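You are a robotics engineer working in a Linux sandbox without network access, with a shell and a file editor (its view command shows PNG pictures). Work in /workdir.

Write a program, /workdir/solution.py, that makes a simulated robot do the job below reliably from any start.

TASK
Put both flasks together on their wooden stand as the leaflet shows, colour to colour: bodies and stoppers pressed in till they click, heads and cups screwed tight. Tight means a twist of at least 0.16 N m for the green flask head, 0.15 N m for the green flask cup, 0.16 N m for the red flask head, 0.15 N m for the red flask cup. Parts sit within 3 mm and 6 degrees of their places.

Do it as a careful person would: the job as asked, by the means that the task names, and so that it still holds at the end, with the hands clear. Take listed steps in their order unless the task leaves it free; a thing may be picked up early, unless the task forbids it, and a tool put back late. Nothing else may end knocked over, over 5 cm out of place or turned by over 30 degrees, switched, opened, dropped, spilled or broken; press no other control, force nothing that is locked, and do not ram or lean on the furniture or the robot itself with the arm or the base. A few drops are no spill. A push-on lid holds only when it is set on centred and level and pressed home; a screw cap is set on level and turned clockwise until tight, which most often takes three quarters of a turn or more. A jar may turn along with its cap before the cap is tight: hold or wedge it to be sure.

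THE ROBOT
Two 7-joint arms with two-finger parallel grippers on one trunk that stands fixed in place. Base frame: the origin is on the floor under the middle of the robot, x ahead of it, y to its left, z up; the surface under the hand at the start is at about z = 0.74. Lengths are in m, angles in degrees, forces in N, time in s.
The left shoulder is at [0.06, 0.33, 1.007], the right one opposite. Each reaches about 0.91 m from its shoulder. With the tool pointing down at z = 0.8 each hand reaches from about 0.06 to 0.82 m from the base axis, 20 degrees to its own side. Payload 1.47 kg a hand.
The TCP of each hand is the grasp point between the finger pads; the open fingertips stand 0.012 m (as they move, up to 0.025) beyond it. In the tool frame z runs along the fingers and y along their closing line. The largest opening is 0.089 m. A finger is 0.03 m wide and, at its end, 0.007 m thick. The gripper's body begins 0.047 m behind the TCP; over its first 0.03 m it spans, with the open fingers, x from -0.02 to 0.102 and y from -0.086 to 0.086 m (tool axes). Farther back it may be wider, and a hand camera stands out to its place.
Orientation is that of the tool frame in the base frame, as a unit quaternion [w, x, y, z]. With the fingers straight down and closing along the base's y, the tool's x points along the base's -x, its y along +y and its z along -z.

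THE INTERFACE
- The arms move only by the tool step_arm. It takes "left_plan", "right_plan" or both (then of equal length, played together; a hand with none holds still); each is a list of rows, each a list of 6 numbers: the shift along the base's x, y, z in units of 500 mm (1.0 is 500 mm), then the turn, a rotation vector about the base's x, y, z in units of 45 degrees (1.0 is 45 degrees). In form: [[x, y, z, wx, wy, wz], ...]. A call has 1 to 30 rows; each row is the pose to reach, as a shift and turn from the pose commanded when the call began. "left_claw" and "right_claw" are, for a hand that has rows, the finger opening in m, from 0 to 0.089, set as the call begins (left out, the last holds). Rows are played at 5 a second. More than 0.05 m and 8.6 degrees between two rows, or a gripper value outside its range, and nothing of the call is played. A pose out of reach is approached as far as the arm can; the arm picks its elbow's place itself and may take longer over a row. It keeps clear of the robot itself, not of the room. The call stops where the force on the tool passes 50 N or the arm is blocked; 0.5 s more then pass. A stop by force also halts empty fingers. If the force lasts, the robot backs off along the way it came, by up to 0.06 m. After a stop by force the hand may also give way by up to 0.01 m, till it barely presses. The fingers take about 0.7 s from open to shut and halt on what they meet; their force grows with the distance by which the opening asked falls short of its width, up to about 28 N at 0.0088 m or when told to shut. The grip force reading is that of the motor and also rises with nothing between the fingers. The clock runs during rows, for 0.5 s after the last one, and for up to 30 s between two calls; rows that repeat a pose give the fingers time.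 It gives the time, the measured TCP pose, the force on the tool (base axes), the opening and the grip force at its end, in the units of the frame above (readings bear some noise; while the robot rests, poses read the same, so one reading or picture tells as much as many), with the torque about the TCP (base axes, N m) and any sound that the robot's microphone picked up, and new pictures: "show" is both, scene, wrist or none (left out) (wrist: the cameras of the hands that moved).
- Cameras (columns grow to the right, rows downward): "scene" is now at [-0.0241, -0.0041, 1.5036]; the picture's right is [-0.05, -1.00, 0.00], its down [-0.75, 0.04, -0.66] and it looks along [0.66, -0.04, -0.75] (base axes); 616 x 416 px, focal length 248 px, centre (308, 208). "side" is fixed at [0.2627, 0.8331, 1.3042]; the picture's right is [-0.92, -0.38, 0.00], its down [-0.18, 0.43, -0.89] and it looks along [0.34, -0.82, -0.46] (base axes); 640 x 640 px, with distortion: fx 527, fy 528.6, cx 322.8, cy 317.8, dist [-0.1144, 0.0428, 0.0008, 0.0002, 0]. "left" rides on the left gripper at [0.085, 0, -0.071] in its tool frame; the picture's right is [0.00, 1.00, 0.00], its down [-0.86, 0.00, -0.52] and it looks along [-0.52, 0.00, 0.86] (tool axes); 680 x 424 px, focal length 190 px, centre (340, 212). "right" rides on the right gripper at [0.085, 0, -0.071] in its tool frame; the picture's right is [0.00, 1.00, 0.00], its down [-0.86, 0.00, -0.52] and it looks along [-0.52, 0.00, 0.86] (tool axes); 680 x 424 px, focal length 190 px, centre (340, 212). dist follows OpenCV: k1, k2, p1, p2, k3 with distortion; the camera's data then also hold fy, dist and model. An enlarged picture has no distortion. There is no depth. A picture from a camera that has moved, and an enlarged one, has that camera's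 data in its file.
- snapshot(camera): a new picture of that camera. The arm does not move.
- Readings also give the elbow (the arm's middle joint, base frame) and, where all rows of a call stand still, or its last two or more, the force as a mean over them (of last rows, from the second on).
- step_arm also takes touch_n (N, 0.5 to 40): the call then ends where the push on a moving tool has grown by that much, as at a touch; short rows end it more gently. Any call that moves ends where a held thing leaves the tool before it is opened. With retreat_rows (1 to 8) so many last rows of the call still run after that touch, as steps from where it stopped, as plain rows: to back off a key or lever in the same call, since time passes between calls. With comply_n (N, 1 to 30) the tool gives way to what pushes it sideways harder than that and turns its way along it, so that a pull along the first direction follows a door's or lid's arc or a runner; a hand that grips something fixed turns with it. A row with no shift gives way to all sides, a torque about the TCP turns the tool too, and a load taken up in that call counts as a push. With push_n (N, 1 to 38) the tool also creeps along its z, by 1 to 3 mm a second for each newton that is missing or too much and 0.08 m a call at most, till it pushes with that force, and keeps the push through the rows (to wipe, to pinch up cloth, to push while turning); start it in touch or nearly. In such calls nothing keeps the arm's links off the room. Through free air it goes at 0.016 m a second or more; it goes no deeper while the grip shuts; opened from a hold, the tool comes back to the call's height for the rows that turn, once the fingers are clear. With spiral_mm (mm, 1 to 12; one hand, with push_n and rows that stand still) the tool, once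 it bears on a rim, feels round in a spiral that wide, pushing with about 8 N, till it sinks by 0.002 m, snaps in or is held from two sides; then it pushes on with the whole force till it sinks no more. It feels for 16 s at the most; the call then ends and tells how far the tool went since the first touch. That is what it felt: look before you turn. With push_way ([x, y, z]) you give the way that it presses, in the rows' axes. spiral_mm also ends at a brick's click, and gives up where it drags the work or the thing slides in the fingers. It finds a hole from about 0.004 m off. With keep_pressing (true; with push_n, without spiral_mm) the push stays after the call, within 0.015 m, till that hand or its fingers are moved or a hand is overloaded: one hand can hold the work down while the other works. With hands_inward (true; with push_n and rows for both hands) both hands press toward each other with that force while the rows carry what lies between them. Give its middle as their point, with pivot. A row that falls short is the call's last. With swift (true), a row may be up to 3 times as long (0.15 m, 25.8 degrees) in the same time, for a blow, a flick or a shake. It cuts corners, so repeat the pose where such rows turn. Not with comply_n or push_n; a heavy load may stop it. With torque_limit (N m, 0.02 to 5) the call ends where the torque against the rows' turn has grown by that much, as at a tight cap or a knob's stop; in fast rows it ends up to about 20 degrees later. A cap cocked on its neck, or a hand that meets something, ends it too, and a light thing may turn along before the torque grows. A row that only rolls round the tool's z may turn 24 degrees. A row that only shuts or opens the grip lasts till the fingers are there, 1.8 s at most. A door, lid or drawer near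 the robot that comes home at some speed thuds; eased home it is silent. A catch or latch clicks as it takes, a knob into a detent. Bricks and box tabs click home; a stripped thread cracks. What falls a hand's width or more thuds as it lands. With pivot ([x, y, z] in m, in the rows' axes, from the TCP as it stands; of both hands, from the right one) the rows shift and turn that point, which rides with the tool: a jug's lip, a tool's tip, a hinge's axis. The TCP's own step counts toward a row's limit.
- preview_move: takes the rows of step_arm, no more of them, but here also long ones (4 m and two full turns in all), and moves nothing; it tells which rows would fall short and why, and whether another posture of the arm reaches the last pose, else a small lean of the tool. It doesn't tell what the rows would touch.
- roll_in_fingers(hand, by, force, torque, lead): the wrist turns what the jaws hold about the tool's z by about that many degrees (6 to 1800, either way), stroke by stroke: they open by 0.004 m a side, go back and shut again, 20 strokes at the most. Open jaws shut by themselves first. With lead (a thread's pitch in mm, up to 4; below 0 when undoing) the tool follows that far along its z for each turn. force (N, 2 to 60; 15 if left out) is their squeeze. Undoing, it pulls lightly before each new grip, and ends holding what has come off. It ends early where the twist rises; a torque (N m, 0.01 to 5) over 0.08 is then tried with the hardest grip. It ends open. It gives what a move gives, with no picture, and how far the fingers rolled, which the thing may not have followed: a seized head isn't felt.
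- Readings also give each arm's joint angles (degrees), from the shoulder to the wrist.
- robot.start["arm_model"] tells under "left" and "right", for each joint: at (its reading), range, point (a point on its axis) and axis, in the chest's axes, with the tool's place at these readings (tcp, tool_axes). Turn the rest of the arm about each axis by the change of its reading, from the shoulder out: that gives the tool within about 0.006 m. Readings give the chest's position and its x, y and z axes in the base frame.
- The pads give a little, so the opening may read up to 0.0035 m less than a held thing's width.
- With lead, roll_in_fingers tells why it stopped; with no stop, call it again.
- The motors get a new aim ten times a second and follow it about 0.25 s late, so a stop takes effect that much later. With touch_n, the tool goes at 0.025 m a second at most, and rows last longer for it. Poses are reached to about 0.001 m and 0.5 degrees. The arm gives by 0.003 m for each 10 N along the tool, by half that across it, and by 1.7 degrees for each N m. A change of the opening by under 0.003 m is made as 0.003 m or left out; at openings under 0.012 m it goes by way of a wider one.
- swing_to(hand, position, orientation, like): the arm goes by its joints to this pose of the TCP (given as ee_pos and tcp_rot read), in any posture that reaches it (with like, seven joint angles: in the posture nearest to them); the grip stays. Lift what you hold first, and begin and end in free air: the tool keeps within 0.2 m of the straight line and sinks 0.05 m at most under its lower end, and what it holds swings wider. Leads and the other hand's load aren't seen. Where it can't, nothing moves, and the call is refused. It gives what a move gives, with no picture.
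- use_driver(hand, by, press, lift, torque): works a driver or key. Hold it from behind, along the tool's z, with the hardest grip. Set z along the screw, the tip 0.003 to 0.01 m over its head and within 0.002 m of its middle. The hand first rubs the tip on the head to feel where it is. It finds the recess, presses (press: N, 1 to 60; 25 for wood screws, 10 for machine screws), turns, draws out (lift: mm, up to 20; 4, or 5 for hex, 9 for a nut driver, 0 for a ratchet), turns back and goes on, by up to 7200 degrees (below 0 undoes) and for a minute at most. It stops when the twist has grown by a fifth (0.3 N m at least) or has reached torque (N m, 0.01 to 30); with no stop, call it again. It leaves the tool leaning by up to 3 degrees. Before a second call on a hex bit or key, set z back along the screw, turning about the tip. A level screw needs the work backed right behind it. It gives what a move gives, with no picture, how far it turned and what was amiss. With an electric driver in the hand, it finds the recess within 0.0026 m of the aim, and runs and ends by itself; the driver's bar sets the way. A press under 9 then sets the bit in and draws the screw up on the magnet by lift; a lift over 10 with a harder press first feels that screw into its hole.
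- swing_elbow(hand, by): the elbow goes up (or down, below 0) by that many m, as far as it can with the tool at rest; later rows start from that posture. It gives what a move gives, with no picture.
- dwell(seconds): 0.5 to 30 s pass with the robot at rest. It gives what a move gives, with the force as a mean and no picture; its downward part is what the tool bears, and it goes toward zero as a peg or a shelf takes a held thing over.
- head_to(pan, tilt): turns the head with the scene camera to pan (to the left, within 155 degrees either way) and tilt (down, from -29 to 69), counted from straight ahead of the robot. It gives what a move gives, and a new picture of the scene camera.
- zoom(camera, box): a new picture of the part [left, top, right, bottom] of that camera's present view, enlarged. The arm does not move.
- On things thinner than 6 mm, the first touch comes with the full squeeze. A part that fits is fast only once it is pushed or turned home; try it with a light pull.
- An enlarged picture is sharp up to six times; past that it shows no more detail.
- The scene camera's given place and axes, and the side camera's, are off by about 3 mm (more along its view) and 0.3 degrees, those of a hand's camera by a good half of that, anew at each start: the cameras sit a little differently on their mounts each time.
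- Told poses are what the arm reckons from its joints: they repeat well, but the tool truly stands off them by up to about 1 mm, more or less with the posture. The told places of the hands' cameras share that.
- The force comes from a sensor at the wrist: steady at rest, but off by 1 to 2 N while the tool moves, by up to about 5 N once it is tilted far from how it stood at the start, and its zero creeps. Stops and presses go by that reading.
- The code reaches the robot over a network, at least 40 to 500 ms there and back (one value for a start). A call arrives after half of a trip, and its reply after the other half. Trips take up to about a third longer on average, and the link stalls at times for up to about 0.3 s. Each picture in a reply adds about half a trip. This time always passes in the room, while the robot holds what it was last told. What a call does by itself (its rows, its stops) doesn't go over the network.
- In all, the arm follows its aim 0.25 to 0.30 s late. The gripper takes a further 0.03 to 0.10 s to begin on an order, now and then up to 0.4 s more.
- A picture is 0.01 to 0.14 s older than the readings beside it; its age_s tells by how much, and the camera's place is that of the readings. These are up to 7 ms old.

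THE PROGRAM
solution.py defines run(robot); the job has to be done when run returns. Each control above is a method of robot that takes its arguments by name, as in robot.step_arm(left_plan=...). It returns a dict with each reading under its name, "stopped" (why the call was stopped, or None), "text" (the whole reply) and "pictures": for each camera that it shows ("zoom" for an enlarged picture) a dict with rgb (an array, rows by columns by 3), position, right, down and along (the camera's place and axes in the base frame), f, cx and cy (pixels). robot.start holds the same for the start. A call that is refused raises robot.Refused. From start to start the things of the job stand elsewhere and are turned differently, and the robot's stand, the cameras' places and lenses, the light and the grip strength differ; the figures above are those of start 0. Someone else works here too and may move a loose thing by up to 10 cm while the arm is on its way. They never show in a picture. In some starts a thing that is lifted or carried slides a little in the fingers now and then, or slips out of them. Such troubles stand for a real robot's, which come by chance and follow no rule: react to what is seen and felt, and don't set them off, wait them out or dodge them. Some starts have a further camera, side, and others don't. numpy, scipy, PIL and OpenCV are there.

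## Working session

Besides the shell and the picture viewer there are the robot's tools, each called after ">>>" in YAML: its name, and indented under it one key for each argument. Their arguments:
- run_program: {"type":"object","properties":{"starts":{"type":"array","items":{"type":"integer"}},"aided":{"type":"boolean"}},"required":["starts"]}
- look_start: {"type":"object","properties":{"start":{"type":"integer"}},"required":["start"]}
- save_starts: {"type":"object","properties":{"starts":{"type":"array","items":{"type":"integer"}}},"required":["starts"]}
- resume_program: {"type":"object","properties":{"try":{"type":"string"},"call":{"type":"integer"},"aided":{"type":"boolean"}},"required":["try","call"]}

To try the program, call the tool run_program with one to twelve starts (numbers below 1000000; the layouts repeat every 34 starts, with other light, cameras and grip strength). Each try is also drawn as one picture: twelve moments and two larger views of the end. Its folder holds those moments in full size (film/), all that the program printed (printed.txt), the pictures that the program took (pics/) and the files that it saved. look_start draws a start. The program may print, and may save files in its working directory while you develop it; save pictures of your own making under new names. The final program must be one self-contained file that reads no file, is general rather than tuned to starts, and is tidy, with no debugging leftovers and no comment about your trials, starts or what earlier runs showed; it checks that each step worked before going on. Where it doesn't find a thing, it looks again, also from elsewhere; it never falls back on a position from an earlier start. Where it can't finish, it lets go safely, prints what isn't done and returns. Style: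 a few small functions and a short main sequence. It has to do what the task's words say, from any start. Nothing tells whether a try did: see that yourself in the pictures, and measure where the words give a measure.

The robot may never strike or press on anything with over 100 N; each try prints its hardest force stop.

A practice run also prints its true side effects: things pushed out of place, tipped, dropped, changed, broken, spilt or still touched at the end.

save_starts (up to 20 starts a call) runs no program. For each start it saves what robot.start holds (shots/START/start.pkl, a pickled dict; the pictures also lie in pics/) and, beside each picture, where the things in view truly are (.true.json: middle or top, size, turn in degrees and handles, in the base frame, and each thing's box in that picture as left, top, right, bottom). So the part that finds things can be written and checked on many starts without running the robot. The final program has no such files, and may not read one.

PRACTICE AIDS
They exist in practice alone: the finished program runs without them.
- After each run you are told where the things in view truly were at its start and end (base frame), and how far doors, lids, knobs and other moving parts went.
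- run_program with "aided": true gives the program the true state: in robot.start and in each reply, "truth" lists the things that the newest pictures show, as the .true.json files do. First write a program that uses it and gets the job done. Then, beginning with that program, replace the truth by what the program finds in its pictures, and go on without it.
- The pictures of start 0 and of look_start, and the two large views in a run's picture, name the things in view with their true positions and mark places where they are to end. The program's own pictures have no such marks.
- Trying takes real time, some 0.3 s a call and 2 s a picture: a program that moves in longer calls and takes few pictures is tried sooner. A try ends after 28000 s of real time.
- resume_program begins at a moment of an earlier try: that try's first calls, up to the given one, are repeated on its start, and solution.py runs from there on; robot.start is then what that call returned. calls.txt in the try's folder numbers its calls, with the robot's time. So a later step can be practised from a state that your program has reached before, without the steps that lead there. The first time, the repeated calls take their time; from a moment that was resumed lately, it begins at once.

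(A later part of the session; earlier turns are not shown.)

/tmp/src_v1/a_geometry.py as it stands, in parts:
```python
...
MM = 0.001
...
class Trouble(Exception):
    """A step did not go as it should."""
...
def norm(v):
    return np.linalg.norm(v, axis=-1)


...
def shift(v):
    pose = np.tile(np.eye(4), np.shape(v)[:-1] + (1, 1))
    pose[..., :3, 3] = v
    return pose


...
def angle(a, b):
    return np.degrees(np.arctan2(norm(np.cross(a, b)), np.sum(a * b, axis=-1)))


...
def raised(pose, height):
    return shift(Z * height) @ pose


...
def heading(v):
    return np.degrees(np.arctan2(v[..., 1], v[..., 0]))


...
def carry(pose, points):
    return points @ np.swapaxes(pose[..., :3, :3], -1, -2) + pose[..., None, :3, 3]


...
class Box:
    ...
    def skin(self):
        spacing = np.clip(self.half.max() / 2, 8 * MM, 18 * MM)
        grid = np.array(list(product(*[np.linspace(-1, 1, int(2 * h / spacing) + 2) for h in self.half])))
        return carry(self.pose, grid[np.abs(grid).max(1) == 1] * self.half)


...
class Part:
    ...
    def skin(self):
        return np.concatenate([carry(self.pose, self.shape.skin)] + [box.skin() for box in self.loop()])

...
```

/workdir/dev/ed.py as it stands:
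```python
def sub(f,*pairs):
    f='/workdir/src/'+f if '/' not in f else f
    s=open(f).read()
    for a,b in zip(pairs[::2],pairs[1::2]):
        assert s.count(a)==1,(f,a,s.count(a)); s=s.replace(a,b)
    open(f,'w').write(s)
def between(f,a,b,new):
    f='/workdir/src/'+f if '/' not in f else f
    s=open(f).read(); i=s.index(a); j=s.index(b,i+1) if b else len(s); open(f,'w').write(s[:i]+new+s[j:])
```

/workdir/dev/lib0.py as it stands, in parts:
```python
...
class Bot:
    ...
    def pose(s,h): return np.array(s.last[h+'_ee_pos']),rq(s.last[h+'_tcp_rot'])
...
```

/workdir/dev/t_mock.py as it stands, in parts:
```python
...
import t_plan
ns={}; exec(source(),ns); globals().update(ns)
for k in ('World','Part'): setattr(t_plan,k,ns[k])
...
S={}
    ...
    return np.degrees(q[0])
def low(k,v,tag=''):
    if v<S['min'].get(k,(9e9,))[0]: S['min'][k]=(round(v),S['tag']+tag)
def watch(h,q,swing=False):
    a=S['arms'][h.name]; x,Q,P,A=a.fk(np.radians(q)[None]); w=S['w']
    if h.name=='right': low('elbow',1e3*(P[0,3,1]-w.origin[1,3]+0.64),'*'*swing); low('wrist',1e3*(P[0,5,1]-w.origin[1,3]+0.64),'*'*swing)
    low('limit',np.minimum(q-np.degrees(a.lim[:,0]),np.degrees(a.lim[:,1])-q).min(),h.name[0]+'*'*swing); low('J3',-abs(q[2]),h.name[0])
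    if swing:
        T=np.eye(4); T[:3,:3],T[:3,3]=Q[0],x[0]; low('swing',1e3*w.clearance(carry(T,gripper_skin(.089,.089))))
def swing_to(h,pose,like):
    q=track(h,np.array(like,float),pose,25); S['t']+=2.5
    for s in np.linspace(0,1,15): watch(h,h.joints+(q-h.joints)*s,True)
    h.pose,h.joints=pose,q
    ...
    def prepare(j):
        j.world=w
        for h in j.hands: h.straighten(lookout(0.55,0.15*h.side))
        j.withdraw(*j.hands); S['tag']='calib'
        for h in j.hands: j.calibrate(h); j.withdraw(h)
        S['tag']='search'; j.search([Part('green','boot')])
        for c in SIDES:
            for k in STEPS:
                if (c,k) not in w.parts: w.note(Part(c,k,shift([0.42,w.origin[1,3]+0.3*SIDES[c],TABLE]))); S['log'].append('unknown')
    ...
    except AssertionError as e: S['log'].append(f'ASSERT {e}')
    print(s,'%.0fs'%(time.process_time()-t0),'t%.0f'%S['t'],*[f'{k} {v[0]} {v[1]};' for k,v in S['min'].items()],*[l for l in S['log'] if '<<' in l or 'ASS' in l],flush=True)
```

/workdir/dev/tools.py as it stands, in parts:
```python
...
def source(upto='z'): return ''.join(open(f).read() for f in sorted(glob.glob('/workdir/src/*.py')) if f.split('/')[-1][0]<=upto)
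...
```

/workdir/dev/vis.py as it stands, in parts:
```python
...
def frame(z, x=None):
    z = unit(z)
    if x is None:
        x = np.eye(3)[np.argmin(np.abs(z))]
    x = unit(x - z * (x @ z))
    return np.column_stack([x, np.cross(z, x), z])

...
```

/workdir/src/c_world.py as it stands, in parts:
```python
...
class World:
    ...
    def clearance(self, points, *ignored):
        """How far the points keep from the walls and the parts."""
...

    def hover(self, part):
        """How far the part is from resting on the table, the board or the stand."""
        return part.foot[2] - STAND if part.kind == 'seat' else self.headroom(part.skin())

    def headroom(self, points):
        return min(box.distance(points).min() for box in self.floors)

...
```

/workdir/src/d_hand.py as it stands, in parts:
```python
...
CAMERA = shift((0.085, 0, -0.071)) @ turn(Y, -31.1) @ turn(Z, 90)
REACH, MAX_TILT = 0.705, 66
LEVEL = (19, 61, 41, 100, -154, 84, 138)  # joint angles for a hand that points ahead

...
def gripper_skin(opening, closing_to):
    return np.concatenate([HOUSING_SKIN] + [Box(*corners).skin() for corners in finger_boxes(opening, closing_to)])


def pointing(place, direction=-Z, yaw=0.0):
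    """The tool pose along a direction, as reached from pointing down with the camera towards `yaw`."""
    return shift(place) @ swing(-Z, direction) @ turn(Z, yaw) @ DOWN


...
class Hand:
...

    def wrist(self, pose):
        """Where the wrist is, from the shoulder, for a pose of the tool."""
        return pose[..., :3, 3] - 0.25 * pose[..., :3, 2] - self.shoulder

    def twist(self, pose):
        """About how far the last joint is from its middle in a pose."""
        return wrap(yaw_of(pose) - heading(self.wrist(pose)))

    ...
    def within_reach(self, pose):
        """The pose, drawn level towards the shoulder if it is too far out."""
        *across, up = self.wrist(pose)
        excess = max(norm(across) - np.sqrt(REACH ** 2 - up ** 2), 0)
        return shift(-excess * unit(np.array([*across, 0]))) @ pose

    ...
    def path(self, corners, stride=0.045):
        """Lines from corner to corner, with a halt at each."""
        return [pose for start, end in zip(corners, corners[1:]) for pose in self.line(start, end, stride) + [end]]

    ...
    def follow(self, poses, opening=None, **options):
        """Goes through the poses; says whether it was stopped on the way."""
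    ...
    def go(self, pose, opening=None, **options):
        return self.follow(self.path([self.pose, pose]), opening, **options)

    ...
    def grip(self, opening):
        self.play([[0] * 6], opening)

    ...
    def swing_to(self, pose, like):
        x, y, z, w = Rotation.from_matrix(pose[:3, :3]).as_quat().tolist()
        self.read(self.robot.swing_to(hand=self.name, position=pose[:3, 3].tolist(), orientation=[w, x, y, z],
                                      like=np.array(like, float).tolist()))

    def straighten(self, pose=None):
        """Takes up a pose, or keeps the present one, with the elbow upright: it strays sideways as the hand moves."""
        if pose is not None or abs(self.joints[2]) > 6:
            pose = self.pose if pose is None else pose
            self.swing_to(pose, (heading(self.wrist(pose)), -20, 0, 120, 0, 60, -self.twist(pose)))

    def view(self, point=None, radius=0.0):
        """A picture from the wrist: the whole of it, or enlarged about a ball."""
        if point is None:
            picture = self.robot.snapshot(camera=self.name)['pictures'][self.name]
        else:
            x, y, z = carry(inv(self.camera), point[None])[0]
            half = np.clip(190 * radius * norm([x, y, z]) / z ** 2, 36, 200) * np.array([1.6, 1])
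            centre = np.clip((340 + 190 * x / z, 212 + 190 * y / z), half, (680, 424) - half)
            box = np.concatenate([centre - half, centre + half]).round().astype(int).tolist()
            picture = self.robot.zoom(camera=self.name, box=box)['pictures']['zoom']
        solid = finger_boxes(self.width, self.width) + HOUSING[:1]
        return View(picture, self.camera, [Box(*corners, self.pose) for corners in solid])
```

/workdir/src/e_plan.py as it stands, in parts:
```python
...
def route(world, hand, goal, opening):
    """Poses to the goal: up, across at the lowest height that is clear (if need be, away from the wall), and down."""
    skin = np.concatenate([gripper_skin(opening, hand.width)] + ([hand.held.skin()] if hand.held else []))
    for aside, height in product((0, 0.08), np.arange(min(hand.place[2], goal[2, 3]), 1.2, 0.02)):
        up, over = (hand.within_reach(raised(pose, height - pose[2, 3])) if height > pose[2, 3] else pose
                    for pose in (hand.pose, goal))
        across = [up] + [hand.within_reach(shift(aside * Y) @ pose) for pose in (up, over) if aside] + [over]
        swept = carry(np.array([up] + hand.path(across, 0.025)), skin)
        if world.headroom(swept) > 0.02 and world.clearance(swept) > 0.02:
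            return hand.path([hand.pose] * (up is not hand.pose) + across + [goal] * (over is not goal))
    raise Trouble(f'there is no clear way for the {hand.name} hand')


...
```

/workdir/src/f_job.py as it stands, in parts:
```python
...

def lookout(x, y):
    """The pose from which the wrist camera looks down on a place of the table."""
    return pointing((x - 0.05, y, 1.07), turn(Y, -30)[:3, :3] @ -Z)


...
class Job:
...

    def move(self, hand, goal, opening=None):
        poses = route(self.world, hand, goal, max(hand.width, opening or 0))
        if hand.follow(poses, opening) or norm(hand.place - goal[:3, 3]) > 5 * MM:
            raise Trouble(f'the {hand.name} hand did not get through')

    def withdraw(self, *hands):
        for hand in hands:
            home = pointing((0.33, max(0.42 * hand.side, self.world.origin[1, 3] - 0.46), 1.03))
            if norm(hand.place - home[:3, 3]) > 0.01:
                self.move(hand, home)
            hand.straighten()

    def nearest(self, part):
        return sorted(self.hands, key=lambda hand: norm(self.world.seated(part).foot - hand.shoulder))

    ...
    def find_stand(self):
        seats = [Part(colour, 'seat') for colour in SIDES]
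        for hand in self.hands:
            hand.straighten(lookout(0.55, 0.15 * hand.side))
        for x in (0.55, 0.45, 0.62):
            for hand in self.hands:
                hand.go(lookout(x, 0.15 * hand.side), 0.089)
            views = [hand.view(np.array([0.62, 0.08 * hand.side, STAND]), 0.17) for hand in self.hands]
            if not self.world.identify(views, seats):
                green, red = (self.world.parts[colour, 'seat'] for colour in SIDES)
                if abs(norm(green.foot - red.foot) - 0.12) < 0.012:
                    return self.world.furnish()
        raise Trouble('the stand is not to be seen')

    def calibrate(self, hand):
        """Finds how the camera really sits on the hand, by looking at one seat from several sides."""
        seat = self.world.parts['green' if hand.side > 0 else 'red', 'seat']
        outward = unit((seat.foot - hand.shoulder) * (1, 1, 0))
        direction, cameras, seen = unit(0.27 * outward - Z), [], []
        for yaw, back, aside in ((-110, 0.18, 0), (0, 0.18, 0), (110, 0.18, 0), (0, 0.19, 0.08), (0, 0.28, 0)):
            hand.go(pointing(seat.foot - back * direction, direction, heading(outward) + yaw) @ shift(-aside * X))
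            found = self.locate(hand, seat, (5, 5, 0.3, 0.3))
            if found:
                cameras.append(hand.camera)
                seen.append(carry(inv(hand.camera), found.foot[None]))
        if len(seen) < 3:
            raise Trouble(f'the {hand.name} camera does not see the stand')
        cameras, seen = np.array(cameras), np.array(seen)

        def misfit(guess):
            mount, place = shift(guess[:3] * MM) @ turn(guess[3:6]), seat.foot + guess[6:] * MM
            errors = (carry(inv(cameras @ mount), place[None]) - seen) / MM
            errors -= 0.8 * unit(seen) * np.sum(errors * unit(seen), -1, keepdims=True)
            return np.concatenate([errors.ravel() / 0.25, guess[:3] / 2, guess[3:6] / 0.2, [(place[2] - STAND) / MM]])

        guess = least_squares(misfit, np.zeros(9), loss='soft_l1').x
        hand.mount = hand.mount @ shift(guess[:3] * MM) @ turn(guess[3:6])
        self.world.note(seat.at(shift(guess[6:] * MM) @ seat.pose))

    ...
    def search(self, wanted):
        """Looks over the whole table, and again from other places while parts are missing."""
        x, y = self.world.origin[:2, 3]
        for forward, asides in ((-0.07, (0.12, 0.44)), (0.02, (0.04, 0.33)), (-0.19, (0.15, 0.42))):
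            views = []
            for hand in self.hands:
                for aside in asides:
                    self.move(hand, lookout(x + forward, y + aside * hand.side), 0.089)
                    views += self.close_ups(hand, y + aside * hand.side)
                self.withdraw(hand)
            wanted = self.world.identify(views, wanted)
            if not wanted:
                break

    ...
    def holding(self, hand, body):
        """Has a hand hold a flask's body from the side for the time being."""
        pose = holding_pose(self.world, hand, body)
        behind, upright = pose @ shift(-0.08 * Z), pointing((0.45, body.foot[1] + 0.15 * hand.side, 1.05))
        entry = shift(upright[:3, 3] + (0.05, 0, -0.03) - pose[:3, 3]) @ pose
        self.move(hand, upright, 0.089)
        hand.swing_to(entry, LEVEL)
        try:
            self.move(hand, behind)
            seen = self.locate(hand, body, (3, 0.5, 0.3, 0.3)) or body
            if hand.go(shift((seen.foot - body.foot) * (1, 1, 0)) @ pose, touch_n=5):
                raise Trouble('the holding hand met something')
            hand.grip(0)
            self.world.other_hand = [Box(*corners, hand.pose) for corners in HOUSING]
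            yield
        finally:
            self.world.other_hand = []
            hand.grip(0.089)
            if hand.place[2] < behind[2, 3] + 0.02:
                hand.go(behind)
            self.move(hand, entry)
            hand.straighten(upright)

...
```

```bash
cd /workdir; python3 - <<'E'
import sys; sys.path.insert(0,'dev')
from ed import *
between('d_hand.py','    def straighten(','    def view(','''    def swing_upright(self, pose):
        """Swings to a pose that points down, with the elbow upright."""
        self.swing_to(pose, (heading(self.wrist(pose)), -20, 0, 120, 0, 60, -self.twist(pose)))

    def straighten(self):
        """Brings the elbow upright again, with the tool in place, if it has strayed sideways."""
        _, lift, stray, *rest = self.joints
        if abs(stray) > STRAY and angle(self.pose[:3, 2], -Z) < MAX_TILT + 5:
            self.swing_to(self.pose, (heading(self.wrist(self.pose)), lift, 0, *rest))

''')
sub('d_hand.py','REACH, MAX_TILT = 0.705, 66\n','REACH, MAX_TILT, STRAY = 0.705, 66, 18\n','''    def wrist(self, pose):''','''    def skin(self, opening=0):
        """Points all over the gripper, opened at least so far, and what it holds, in the tool frame."""
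        gripper = gripper_skin(max(opening, self.width), self.width)
        return np.concatenate([gripper, self.held.skin()]) if self.held else gripper

    def wrist(self, pose):''')
sub('e_plan.py','''    skin = np.concatenate([gripper_skin(opening, hand.width)] + ([hand.held.skin()] if hand.held else []))
''','''    skin = hand.skin(opening)
''','''        swept = carry(np.array([up] + hand.path(across, 0.025)), skin)
        if world.headroom(swept) > 0.02 and world.clearance(swept) > 0.02:
''','''        if world.is_free(carry(np.array([up] + hand.path(across, 0.025)), skin)):
''')
sub('c_world.py','''    def hover(self, part):''','''    def is_free(self, points):
        return self.headroom(points) > 0.02 and self.clearance(points) > 0.02

    def hover(self, part):''')
between('f_job.py','    def move(','    def withdraw','''    def move(self, hand, goal, opening=None):
        """Takes a hand to a pose by a clear route, in stages, between which the elbow is kept upright."""
        poses = np.array(route(self.world, hand, goal, opening or 0))
        for stage in np.array_split(poses, len(poses) // STAGE + 1):
            if self.world.is_free(carry(hand.pose, hand.skin())):
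                hand.straighten()
            if hand.follow(stage, opening) or norm(hand.place - stage[-1, :3, 3]) > 0.01:
                raise Trouble(f'the {hand.name} hand did not get through')

''')
sub('f_job.py','''            hand.straighten()

    def nearest''','''
    def nearest''','hand.straighten(upright)','hand.swing_upright(upright)','hand.straighten(lookout(0.55, 0.15 * hand.side))','hand.swing_upright(lookout(0.55, 0.15 * hand.side))',
'''            hand.go(pointing(seat.foot - back * direction, direction, heading(outward) + yaw) @ shift(-aside * X))
''','''            pose = pointing(seat.foot - back * direction, direction, heading(outward) + yaw)
            self.move(hand, pose @ shift(-aside * X))
''','def lookout(x, y):','STAGE = 10\n\n\ndef lookout(x, y):')
sub('dev/t_mock.py','h.straighten(lookout(0.55,0.15*h.side))','h.swing_upright(lookout(0.55,0.15*h.side))',"S['t']+=2.5","S['t']+=2.5; S['n']=S.get('n',0)+1","'t%.0f'%S['t'],","'t%.0f'%S['t'],'swings',S.pop('n'),",
"    if swing:\n","    if swing and norm(pose_dev[0]-h.place)<0.002: low('dev',-1e3*norm(x[0]-h.place))\n    elif swing:\n","    for s in np.linspace(0,1,15)","    pose_dev[0]=pose[:3,3]\n    for s in np.linspace(0,1,15)","def low(","pose_dev=[0]\ndef low(",
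"ns={}; exec(source(),ns);","ns={}; exec(source()+os.environ.get('X',''),ns);")
E
cat > /tmp/mk.sh <<'E'
#!/bin/bash
# mk.sh seeds... : runs the mock on two cores
cd /workdir; a=(); b=(); i=0; for s in "$@"; do if (( i++ % 2 )); then a+=($s); else b+=($s); fi; done
timeout 570 python3 dev/t_mock.py ${a[@]} > /tmp/m1.txt 2>&1 &
timeout 570 python3 dev/t_mock.py ${b[@]} > /tmp/m2.txt 2>&1; wait
sort -n /tmp/m1.txt /tmp/m2.txt | sed 's/<<Both flasks are put together.>>/OK/' | cut -c1-300
E
chmod +x /tmp/mk.sh; /tmp/mk.sh 24 19 9 13 58 53 17 20 3 92
```

```text
3 61s t849 swings 70 limit -11 g-cupl; J3 -86 r-cupl; swing 337 prep; elbow 233 prep*; wrist 192 g-ring; dev -25 calib; OK
9 25s t755 swings 65 limit -13 r-cupr*; J3 -107 g-headr; swing 54 g-cup; elbow 128 prep*; wrist 175 r-cup*; dev -8 search; OK
13 48s t839 swings 73 limit -13 r-cupr*; J3 -109 g-cupr; swing 56 g-cup; elbow 142 search; wrist 174 g-body; dev -33 g-body; OK
17 49s t854 swings 79 limit -34 g-stopperl; J3 -108 r-bodyl; swing 53 g-cup; elbow 131 prep*; wrist 175 r-cup*; dev -110 r-body; OK
19 44s t869 swings 79 limit -3 r-cupr*; J3 -79 g-cupr; swing 262 r-head; elbow 68 search*; wrist 126 r-stopper; dev -12 r-boot; OK
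20 38s t806 swings 78 limit -25 r-bodyr; J3 -127 r-bodyl; swing 55 g-cup; elbow 130 prep*; wrist 175 r-cup*; dev -33 r-body; OK
24 31s t756 swings 66 limit 10 r-cupr*; J3 -111 r-cupr; swing 233 r-cup; elbow -24 search; wrist 142 r-boot*; dev -37 r-body; OK
53 41s t808 swings 70 limit -3 r-cupr*; J3 -79 g-cupr; swing 262 r-head; elbow 68 search*; wrist 123 r-stopper; dev -9 g-head; OK
58 34s t757 swings 65 limit 10 r-cupr*; J3 -111 r-cupr; swing 233 r-cup; elbow -24 search; wrist 142 g-boot*; dev -37 r-body; OK
92 78s t838 swings 74 limit 10 r-cupr*; J3 -124 g-strainerl; swing 233 r-cup; elbow -24 search; wrist 112 r-boot; dev -77 g-strainer; OK
```

```bash
cd /workdir; python3 - <<'E'
import sys; sys.path.insert(0,'dev')
from ed import *
between('d_hand.py','    def straighten(','    def view(','')
sub('d_hand.py','REACH, MAX_TILT, STRAY = 0.705, 66, 18','REACH, MAX_TILT = 0.705, 66')
between('f_job.py','    def move(','    def nearest','''    def move(self, hand, goal, opening=None):
        poses = route(self.world, hand, goal, opening or 0)
        if hand.follow(poses, opening) or norm(hand.place - goal[:3, 3]) > 5 * MM:
            raise Trouble(f'the {hand.name} hand did not get through')

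    def fly(self, hand, goal):
        """Lifts an empty hand above everything and swings it to a high pose, which also brings its elbow upright."""
        rise = 1.0 - carry(hand.pose, hand.skin())[:, 2].min()
        if rise > 0.01:
            self.move(hand, hand.within_reach(raised(hand.pose, rise)))
        hand.swing_upright(goal)

    def withdraw(self, *hands):
        for hand in hands:
            home = pointing((0.33, max(0.42 * hand.side, self.world.origin[1, 3] - 0.46), 1.03))
            if norm(hand.place - home[:3, 3]) > 0.01:
                self.fly(hand, home)

''')
sub('f_job.py','STAGE = 10\n\n\n','','''                    self.move(hand, lookout(x + forward, y + aside * hand.side), 0.089)
''','''                    self.fly(hand, lookout(x + forward, y + aside * hand.side))
''','''            for hand in self.hands:
                for aside in asides:
''','''            for hand in self.hands:
                hand.grip(0.089)
                for aside in asides:
''','''        self.move(hand, upright, 0.089)
''','''        hand.grip(0.089)
        hand.swing_upright(upright)
''')
sub('dev/t_mock.py',"    if swing and norm(pose_dev[0]-h.place)<0.002: low('dev',-1e3*norm(x[0]-h.place))\n    elif swing:\n","    if swing:\n")
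E
/tmp/mk.sh 24 19 9 13 58 53 17 20 3 92
```

```text
3 63s t662 swings 66 limit -11 g-cupl; J3 -101 calibr; swing 53 r-cup; elbow 233 prep*; wrist 187 g-ring; OK
9 26s t589 swings 62 limit -13 r-cupr*; J3 -114 g-strainerr; swing 53 r-cup; elbow 128 prep*; wrist 179 g-strainer; OK
13 43s t649 swings 65 limit -13 r-cupr*; J3 -109 g-cupr; swing 24 r-body; elbow 71 r-body*; wrist 199 prep*; OK
17 51s t651 swings 65 limit -13 r-cupr*; J3 -136 g-stopperl; swing 53 g-cup; elbow 80 r-stopper*; wrist 199 prep*; OK
19 46s t664 swings 66 limit -5 g-cupr*; J3 -119 r-bodyr; swing 53 r-cup; elbow 117 g-cup; wrist 126 r-stopper; OK
20 37s t609 swings 63 limit -27 r-bodyr*; J3 -118 r-bodyr; swing 46 r-body; elbow -22 r-body; wrist 189 r-body*; OK
24 34s t604 swings 63 limit 10 r-cupr*; J3 -111 r-cupr; swing 53 r-cup; elbow 68 search*; wrist 170 r-boot; OK
53 42s t624 swings 64 limit -3 r-cupr*; J3 -96 r-bodyr; swing 53 r-cup; elbow 133 r-body; wrist 130 r-stopper; OK
58 31s t604 swings 63 limit 10 r-cupr*; J3 -111 r-cupr; swing 53 r-cup; elbow 68 search*; wrist 163 g-strainer; OK
92 80s t661 swings 66 limit 10 r-cupr*; J3 -111 r-cupr; swing 53 r-cup; elbow 68 search*; wrist 117 r-boot; OK
```

```bash
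cd /workdir; ls; wc -l src/*; cat src/a_geometry.py
```

```text
dev
pics
runs
shots
solution.py
src
start0
  251 src/a_geometry.py
  184 src/b_vision.py
  141 src/c_world.py
  178 src/d_hand.py
  142 src/e_plan.py
  375 src/f_job.py
   14 src/g_main.py
 1285 total
"""Puts the green and the red flask together on their stand, in the order of the leaflet.

Each part is a turned solid of known outline. It is found by its colour and measured by fitting that outline to
the edges in a wrist picture. A part that lies on its side or out of reach is first stood up on a free spot. It is
then gripped along its axis, lined up with its seat in one picture, set in by touch and pressed or screwed home.
Poses are 4 x 4 matrices in the base frame; a part's origin is the middle of its foot, its z runs up its axis.
"""
from collections import namedtuple
from contextlib import contextmanager
from itertools import chain, product

import cv2
import numpy as np
from scipy.optimize import least_squares, linear_sum_assignment
from scipy.spatial.transform import Rotation

MM = 0.001
X, Y, Z = np.eye(3)
TABLE, BOARD, STAND = 0.740, 0.749, 0.761
SIDES = {'green': 1, 'red': -1}
STEPS = ('boot', 'body', 'ring', 'strainer', 'head', 'stopper', 'cup')
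SURE, LIKELY = 0.6, 0.45
TIGHT = 0.25

# What each part sits on, how far its foot ends up below that one's top, how much higher it rests until it is
# pressed or screwed home (mm).
FITS = {'boot': ('seat', 7, 0), 'body': ('boot', 17.4, 1.5), 'ring': ('body', 24, 0), 'strainer': ('body', 35, 0),
        'head': ('body', 13.1, 6), 'stopper': ('head', 8, 1.5), 'cup': ('head', 10, 5.5)}


class Trouble(Exception):
    """A step did not go as it should."""


# ---------------------------------------------------------------- poses

def norm(v):
    return np.linalg.norm(v, axis=-1)


def unit(v):
    return v / np.maximum(norm(v), 1e-12)[..., None]


def shift(v):
    pose = np.tile(np.eye(4), np.shape(v)[:-1] + (1, 1))
    pose[..., :3, 3] = v
    return pose


def turn(axis, degrees=1.0):
    """The turn about a unit axis or, without an angle, by a rotation vector in degrees."""
    vector = np.multiply(axis, np.asarray(degrees)[..., None])
    pose = shift(0 * vector)
    pose[..., :3, :3] = Rotation.from_rotvec(vector, degrees=True).as_matrix()
    return pose


def rotation_vector(pose):
    return Rotation.from_matrix(pose[..., :3, :3]).as_rotvec(degrees=True)


def angle(a, b):
    return np.degrees(np.arctan2(norm(np.cross(a, b)), np.sum(a * b, axis=-1)))


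def swing(a, b):
    """The shortest turn that takes direction a to direction b."""
    return turn(unit(np.cross(a, b) + 1e-9 * Y), angle(a, b))


def raised(pose, height):
    return shift(Z * height) @ pose


def about(point, rotation):
    return shift(point) @ rotation @ shift(-point)


def heading(v):
    return np.degrees(np.arctan2(v[..., 1], v[..., 0]))


def wrap(degrees):
    return (degrees + 180) % 360 - 180


def carry(pose, points):
    return points @ np.swapaxes(pose[..., :3, :3], -1, -2) + pose[..., None, :3, 3]


def circle(count):
    return turn(Z, np.arange(count) * 360 / count)[:, :3, 0]


inv = np.linalg.inv


# ---------------------------------------------------------------- solids

class Box:
    def __init__(self, low, high, pose=np.eye(4)):
        self.half = np.abs(np.subtract(high, low)) * MM / 2
        self.pose = pose @ shift(np.add(high, low) * MM / 2)

    def distance(self, points):
        beyond = np.abs((points - self.pose[:3, 3]) @ self.pose[:3, :3]) - self.half
        return norm(np.maximum(beyond, 0)) + np.minimum(beyond.max(-1), 0)

    def cast(self, eye, rays):
        """How many ray lengths from the eye each ray meets the box."""
        eye, rays = (eye - self.pose[:3, 3]) @ self.pose[:3, :3], rays @ self.pose[:3, :3] + 1e-12
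        enter, leave = [((side * np.sign(rays) * self.half - eye) / rays) for side in (-1, 1)]
        enter, leave = enter.max(-1), leave.min(-1)
        return np.where((enter < leave) & (enter > 0), enter, np.inf)

    def skin(self):
        spacing = np.clip(self.half.max() / 2, 8 * MM, 18 * MM)
        grid = np.array(list(product(*[np.linspace(-1, 1, int(2 * h / spacing) + 2) for h in self.half])))
        return carry(self.pose, grid[np.abs(grid).max(1) == 1] * self.half)


class Shape:
    """A turned solid, given by the corners (radius, height; mm) of its section, anticlockwise.

    `bands` are where it can be gripped (radius, from, to), `bare` numbers the sides that aren't in the flask's
    colour, `rests` gives the tilts at which it lies still, `ridges` the radius and height of thread ridges.
    """

    def __init__(self, corners, wider, bands=(), bare=(), rests=(0, 90, 180), ridges=()):
        self.start = np.array([(r + wider if r else 0, z) for r, z in corners]) * MM
        self.end = np.roll(self.start, -1, axis=0)
        self.painted = ~np.isin(np.arange(len(corners)), bare)
        self.radius, self.height = self.start.max(0)
        self.rests, self.bands = rests, [np.add(band, (wider, 0, 0)) * MM for band in bands]
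        self.drums = [(max(r0, r1), z0, z1) for (r0, z0), (r1, z1) in zip(self.start, self.end) if z1 > z0]
        normals = unit(self.end - self.start)[:, ::-1] * (1, -1)
        rims, self.crisp = [], []
        circles = [(*corner, *(before + after), before[0] * after[0] == 0)
                   for corner, before, after in zip(self.start, np.roll(normals, 1, axis=0), normals) if corner[0]]
        for r, z, out, up, crisp in circles + [((r + wider) * MM, z * MM, 1, 0, True) for r, z in ridges]:
            spokes = circle(max(32, int(r / 0.4 / MM)))
            rims.append(np.stack([spokes * r + z * Z, np.cross(Z, spokes), spokes * out + up * Z]))
            self.crisp += [crisp] * len(spokes)
        self.rims = np.concatenate(rims, axis=1)
        self.skin = np.concatenate([circle(16) * r + z * Z for r, z0, z1 in self.drums
                                    for z in np.linspace(z0, z1, int((z1 - z0) / 12 / MM) + 2)])

    def contours(self, eye):
        """Points, tangents and outward directions along the rims and the flanks, and which bound a flat face."""
        lines, away = [self.rims], norm(eye[:2])
        for (r, z0, z1), side in product(self.drums, (-1, 1)):
            if z1 - z0 > 5 * MM and away > r:
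                out = turn(Z, heading(eye) + side * np.degrees(np.arccos(r / away)))[:3, 0]
                points = out * r + np.arange(z0 + 1.5 * MM, z1 - MM, 2.5 * MM)[:, None] * Z
                lines.append(np.stack(np.broadcast_arrays(points, Z, out)))
        lines = np.concatenate(lines, axis=1)
        return lines, np.pad(self.crisp, (0, lines.shape[1] - len(self.crisp)))

    def cast(self, eye, rays):
        """For each ray and each side, how many ray lengths from the eye they meet."""
        (r0, z0), (dr, dz) = self.start.T, (self.end - self.start).T
        flat = dz == 0
        slope = dr / np.where(flat, 1, dz)
        level, rise = r0 + slope * (eye[2] - z0), rays[..., 2:]
        a, b, c = np.sum(rays[..., :2] ** 2, -1, keepdims=True), rays[..., :2] @ eye[:2, None], eye[:2] @ eye[:2]
        qa, qb, qc = a - (slope * rise) ** 2, b - level * slope * rise, c - level ** 2
        with np.errstate(all='ignore'):
            t = np.where(flat, (z0 - eye[2]) / rise, (-qb - np.sign(dz) * np.sqrt(qb * qb - qa * qc)) / qa)
            along = np.where(flat, (np.sqrt(a * t * t + 2 * b * t + c) - r0) / dr, (eye[2] + t * rise - z0) / dz)
            return np.where((along >= 0) & (along <= 1) & (t > 0), t, np.inf)


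def flask_shapes(wider, length):
    neck = length - 24
    return {
        'seat': Shape([(0, -0.1), (33.1, -0.1), (33.1, 7), (29.1, 7), (27.5, 0), (20, 0), (0, 0)], wider,
                      bare=range(5), rests=(0,)),
        'boot': Shape([(0, 0), (25.5, 0), (27, 2), (27, 20), (25.3, 20), (24.5, 2.6), (0, 2.6)], wider,
                      [(27, 9, 20)]),
        'body': Shape([(0, 0), (23, 0), (24, 1.5), (24, neck), (18.3, neck), (18.3, neck + 11), (19.1, neck + 12),
                       (19.1, length - 2), (18, length), (16.3, length), (16.3, 10), (0, 10)], wider,
                      [(19.1, neck + 2, neck + 22), (24, neck - 34, neck - 10)],
                      bare=range(4, 11), ridges=[(19.1, neck + z) for z in (12.1, 15.1, 18.1, 21.1)]),
        'ring': Shape([(20, 0), (24, 0), (24, 9), (20, 9)], wider, [(24, 2, 9)], rests=(0,)),
        'strainer': Shape([(0, 0), (13.3, 0), (15.3, 4.5), (15.3, 35), (18.2, 35), (18.2, 44), (13.1, 44),
                           (13.1, 35), (13.1, 3), (0, 3)], wider, [(18.2, 35.5, 44)], bare=(0, 1, 2, 7, 8),
                          rests=(0, 84, 180)),
        'head': Shape([(20.8, 0), (24, 0), (24, 27), (19.8, 27), (19.8, 36.7), (18.8, 38), (7.8, 38), (6.8, 24),
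                       (20.8, 24)], wider, [(24, 9, 27)]),
        'stopper': Shape([(0, 0), (5.6, 0), (6.6, 2), (6.6, 8), (11, 8), (11, 17), (10, 18), (0, 18)], wider,
                         [(11, 9, 17)], rests=(0, 57, 90, 180)),
        'cup': Shape([(20.8, 0), (24, 0), (24, 29), (23.1, 30), (0, 30), (0, 28), (20.8, 28)], wider,
                     [(24, 9, 29)]),
    }


SHAPES = {'green': flask_shapes(0, 124), 'red': flask_shapes(3, 142)}


class Part:
    """A flask's part, or its seat on the stand. A ring's x points along its loop."""

    def __init__(self, colour, kind, pose=None):
        self.colour, self.kind, self.pose, self.shape = colour, kind, pose, SHAPES[colour][kind]
        self.key = colour, kind

    def __str__(self):
        return f'{self.colour} {self.kind}'

    def at(self, pose):
        return Part(self.colour, self.kind, pose)

    @property
    def foot(self):
        return self.pose[:3, 3]

    @property
    def axis(self):
        return self.pose[:3, 2]

    @property
    def middle(self):
        return self.foot + self.axis * self.shape.height / 2

    @property
    def tilt(self):
        return angle(self.axis, Z)

    def loop(self):
        rim = self.shape.radius / MM
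        return [Box((rim - 2, -10, 2.5), (rim + 18, 10, 6.5), self.pose)] if self.kind == 'ring' else []

    def skin(self):
        return np.concatenate([carry(self.pose, self.shape.skin)] + [box.skin() for box in self.loop()])

    def distance(self, points):
        local = (points - self.foot) @ self.pose[:3, :3]
        radius, gaps = norm(local[..., :2]), [box.distance(points) for box in self.loop()]
        for r, z0, z1 in self.shape.drums:
            out, up = radius - r, np.maximum(z0 - local[..., 2], local[..., 2] - z1)
            gaps.append(np.hypot(np.maximum(out, 0), np.maximum(up, 0)) + np.minimum(np.maximum(out, up), 0))
        return np.min(gaps, axis=0)

    def hits(self, eye, rays):
        return self.shape.cast((eye - self.foot) @ self.pose[:3, :3], rays @ self.pose[:3, :3])

    def cast(self, eye, rays):
        return self.hits(eye, rays).min(-1)
```

```bash
cd /workdir; cat src/b_vision.py
```

```text
# ---------------------------------------------------------------- vision

class View:
    """A picture with its camera, its colour masks (-1 to 1) and its edges. `screens` stand in the view."""

    def __init__(self, picture, pose, screens):
        self.pose, self.eye, self.screens = pose, pose[:3, 3], screens
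        self.focal, self.centre = picture['f'], np.array([picture['cx'], picture['cy']]) - 0.5
        self.size = np.array(picture['rgb'].shape[1::-1])
        log = cv2.GaussianBlur(np.log(picture['rgb'].astype(np.float32) + 15), (0, 0), 0.8)
        red, green, blue = cv2.split(log)
        self.paint = {'red': np.clip((red - 1.6 * green + 0.6 * blue - 0.27) / 0.1, -1, 1),
                      'green': np.clip((green - 0.65 * red - 0.35 * blue - 0.16) / 0.06, -1, 1)}
        log += log - log.mean(2, keepdims=True)
        across, down = cv2.Sobel(log, -1, 1, 0) / 8, cv2.Sobel(log, -1, 0, 1) / 8
        self.tensor = np.dstack([(across ** 2 - down ** 2).mean(2), (2 * across * down).mean(2)])

    def project(self, points):
        local = (points - self.eye) @ self.pose[:3, :3]
        return self.centre + self.focal * local[..., :2] / np.maximum(local[..., 2:], MM)

    def point(self, pixel, height):
        ray = self.pose[:3, :3] @ np.append((pixel - self.centre) / self.focal, 1)
        return self.eye + ray * (height - self.eye[2]) / min(ray[2], -0.05)

    def shows(self, points, things):
        pixels = self.project(points)
        seen = np.all((pixels > 2) & (pixels < self.size - 3), axis=-1)
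        for thing in self.screens + things:
            seen &= thing.cast(self.eye, points - self.eye) > 1
        return seen

    def near(self, things, point, radius):
        """Those of the things that may overlap, in the picture, a ball about the point."""
        ray, own = unit(point - self.eye), radius / norm(point - self.eye)
        return [t for t in things if norm(unit(t.middle - self.eye) - ray) < own + size(t) / norm(t.middle - self.eye)]

    def colour(self, colour, points, others):
        """The colour mask along the rays to the points; 0 where that tells nothing about what is there."""
        known = self.shows(points, [other for other in others if other.colour != colour])
        for other in others:
            if other.colour == colour:
                known &= np.isinf(other.cast(self.eye, points - self.eye))
        return sample(self.paint[colour], self.project(points)) * known

    def edges(self, pixels, normals, reach):
        """Offsets and strengths (0 to 1) of the edges that cross each normal within `reach` pixels."""
        offsets = np.arange(-reach - 1.0, reach + 2)
        tensor = sample(self.tensor, pixels[:, None] + normals[:, None] * offsets[:, None])
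        nx, ny = normals.T[..., None]
        slope = np.sqrt(np.maximum(tensor[..., 0] * (nx * nx - ny * ny) + tensor[..., 1] * 2 * nx * ny, 0))
        before, here, after = slope[:, :-2], slope[:, 1:-1], slope[:, 2:]
        peak = (here > before) & (here >= after)
        exact = offsets[1:-1] + peak * (after - before) / (2 * np.abs(2 * here - before - after) + 1e-9)
        return exact, peak * here ** 2 / (here ** 2 + 0.02 ** 2)

    def blobs(self, colour, known, level=0.0):
        """The place of each patch of the colour that no known part accounts for, taken to lie on the table."""
        mask = np.uint8(self.paint[colour] > level)
        for part in known:
            if part.colour == colour:
                grown = part.skin() + 5 * MM * unit(part.skin() - part.middle)
                cv2.fillConvexPoly(mask, cv2.convexHull(np.int32(self.project(grown).clip(-1e4, 1e4))), 0)
        _, _, stats, centres = cv2.connectedComponentsWithStats(mask)
        for area, centre in zip(stats[1:, cv2.CC_STAT_AREA], centres[1:]):
            place = self.point(centre, STAND)
            if np.sqrt(area) * ((place - self.eye) @ self.pose[:3, 2]) / self.focal > 9 * MM:
                yield place


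def sample(image, pixels):
    return cv2.remap(image, pixels.astype(np.float32), None, cv2.INTER_LINEAR)


def size(part):
    return np.hypot(part.shape.radius, part.shape.height / 2)


def outline(part, view, others):
    """The part's visible contour points, their pixels, their normals there, and which are on its silhouette."""
    lines, crisp = part.shape.contours((view.eye - part.foot) @ part.pose[:3, :3])
    points, tangents, outward = lines @ part.pose[:3, :3].T
    points = points + part.foot
    beside = points + 0.15 * MM * outward
    own = part.cast(view.eye, beside - view.eye)
    seen = view.shows(beside, others) & np.where(crisp, own > 1, np.isinf(own))
    pixels = view.project(points[seen])
    along = unit(view.project(points[seen] + 0.1 * MM * tangents[seen]) - pixels)
    return points[seen], pixels, along[:, ::-1] * (1, -1), np.isinf(own[seen])


def fit(part, view, others, play, reach):
    """Moves the part onto the picture's edges; returns how well they bear out its silhouette and its inner rims.

    `play` is how far off it may be: sideways and in height (mm), and about its x and y (degrees).
    """
    stiffness = np.diag(1 / np.square([play[0] * MM, play[0] * MM, play[1] * MM, play[2], play[3]]))
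    others, moved = view.near(others, part.middle, size(part)), np.zeros(5)
    for width in np.geomspace(reach, 0.3 * MM, 5):
        points, pixels, normals, outer = outline(part, view, others)
        if len(points) < 12:
            return 0
        hinges = part.pose[:3, :2].T
        motions = [X, Y, Z] + [np.radians(np.cross(hinge, points - part.middle)) for hinge in hinges]
        slopes = np.column_stack([np.sum((view.project(points + 1e-5 * m) - pixels) * normals, 1) / 1e-5
                                  for m in motions])
        sigma = max(width * view.focal / ((part.middle - view.eye) @ view.pose[:3, 2]), 0.6)
        offsets, strengths = view.edges(pixels, normals, int(2.5 * sigma) + 1)
        step = np.zeros(5)
        for _ in range(6):
            support = strengths * np.exp(-0.5 * ((offsets - (slopes @ step)[:, None]) / sigma) ** 2)
            weights = support / (support.sum(1, keepdims=True) + 0.3) / (3 * sigma) ** 2
            step = np.linalg.solve(stiffness + slopes.T @ (slopes * weights.sum(1, keepdims=True)),
                                   slopes.T @ (weights * offsets).sum(1) - stiffness @ moved)
        moved += step
        part.pose = shift(step[:3]) @ about(part.middle, turn(step[3:] @ hinges)) @ part.pose
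    support = support.max(1)
    return (support[outer].sum() / 2 + np.sum(support[~outer] - 0.27)) / max(outer.sum(), len(points) / 3)


class Patch:
    """The colour mask round a place, on a grid that faces the camera, for trying silhouettes against it."""

    def __init__(self, part, view, others, slack):
        self.step, self.eye, self.centre = size(part) / 24, view.eye, part.middle
        self.slack = int(slack / self.step)
        self.blur = 1 + 2 * round(1.2 * norm(self.centre - self.eye) / view.focal / self.step)
        self.axes = swing(Z, unit(self.centre - self.eye))[:3, :2].T
        ticks = np.arange(-30 - self.slack, 31 + self.slack) * self.step
        points = self.centre + np.stack(np.meshgrid(ticks, ticks), -1) @ self.axes
        self.rays = (points - self.eye)[self.slack:self.slack + 61, self.slack:self.slack + 61]
        self.mask = view.colour(part.colour, points, view.near(others, self.centre, ticks[-1]))

    def match(self, part):
        """How well the part's silhouette fits at best (1: coloured inside, plain around), and the part moved there."""
        hits = part.hits(self.eye, self.rays)
        inside = np.float32(np.isfinite(hits.min(-1)) & part.shape.painted[hits.argmin(-1)])
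        fringe = cv2.dilate(inside, np.ones((self.blur, self.blur)))
        around = cv2.dilate(fringe, np.ones((5, 5))) - fringe
        template = (inside / (inside.sum() + 1) - around / (around.sum() + 1)) / 2
        _, score, _, best = cv2.minMaxLoc(cv2.matchTemplate(self.mask, template, cv2.TM_CCORR))
        step = self.step * norm(part.middle - self.eye) / norm(self.centre - self.eye)
        return score, part.at(shift(np.subtract(best, self.slack) * step @ self.axes) @ part.pose)


def attitudes(part):
    """The ways in which a part may rest, each as (tilt, play about its x and y, how unusual that is)."""
    yield 0, (0.3, 0.3), 0
    if part.kind in ('boot', 'ring', 'head', 'cup'):
        yield 16, (8, 8), 0.12
    for tilt in part.shape.rests[1:]:
        usual = part.kind == 'stopper' or part.kind in ('body', 'strainer') and tilt < 180
        yield tilt, (0.3, 0.3) if tilt == 180 else (10, 6), 0.05 if usual else 0.2


def headings(part, tilt):
    """The part, tilted so about its middle, in all directions."""
    count = 1 if tilt % 180 == 0 else 6 if tilt < 30 else 24 if part.kind == 'body' else 12
    poses = shift(part.middle) @ turn(Z, np.arange(count) * 360 / count) @ turn(Y, tilt)
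    return [part.at(pose @ shift(-Z * part.shape.height / 2)) for pose in poses]


def measure(part, view, others, play, reach=3 * MM):
    """Fits the part and rates the outcome: about 1 if it is what, and where, it is taken to be."""
    edges = fit(part, view, others, play, reach)
    if part.kind == 'ring':
        aim_ring(part, view, others)
    return edges + 0.4 * Patch(part, view, others, 0).match(part)[0]


def aim_ring(ring, view, others):
    """Turns the ring's x onto its loop; says whether the loop was seen."""
    rim, yaws = ring.shape.radius / MM, np.arange(360)
    wire = [(rim + out, side * 8, 4.5) for out in range(3, 14, 2) for side in (-1, 1)]
    wire += [(rim + 15.5, across, 4.5) for across in range(-6, 7, 2)]
    points = carry(ring.pose @ turn(Z, yaws), np.array(wire) * MM)
    scores = np.maximum(view.colour(ring.colour, points, [ring] + view.near(others, ring.middle, 0.045)), 0).mean(1)
    offsets = wrap(yaws - scores.argmax())
    weights = np.maximum(scores - 0.7 * scores.max(), 0) * (np.abs(offsets) < 10)
    if scores.max() > 0.3:
        ring.pose = ring.pose @ turn(Z, scores.argmax() + np.average(offsets, weights=weights))
    return scores.max() > 0.3
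```

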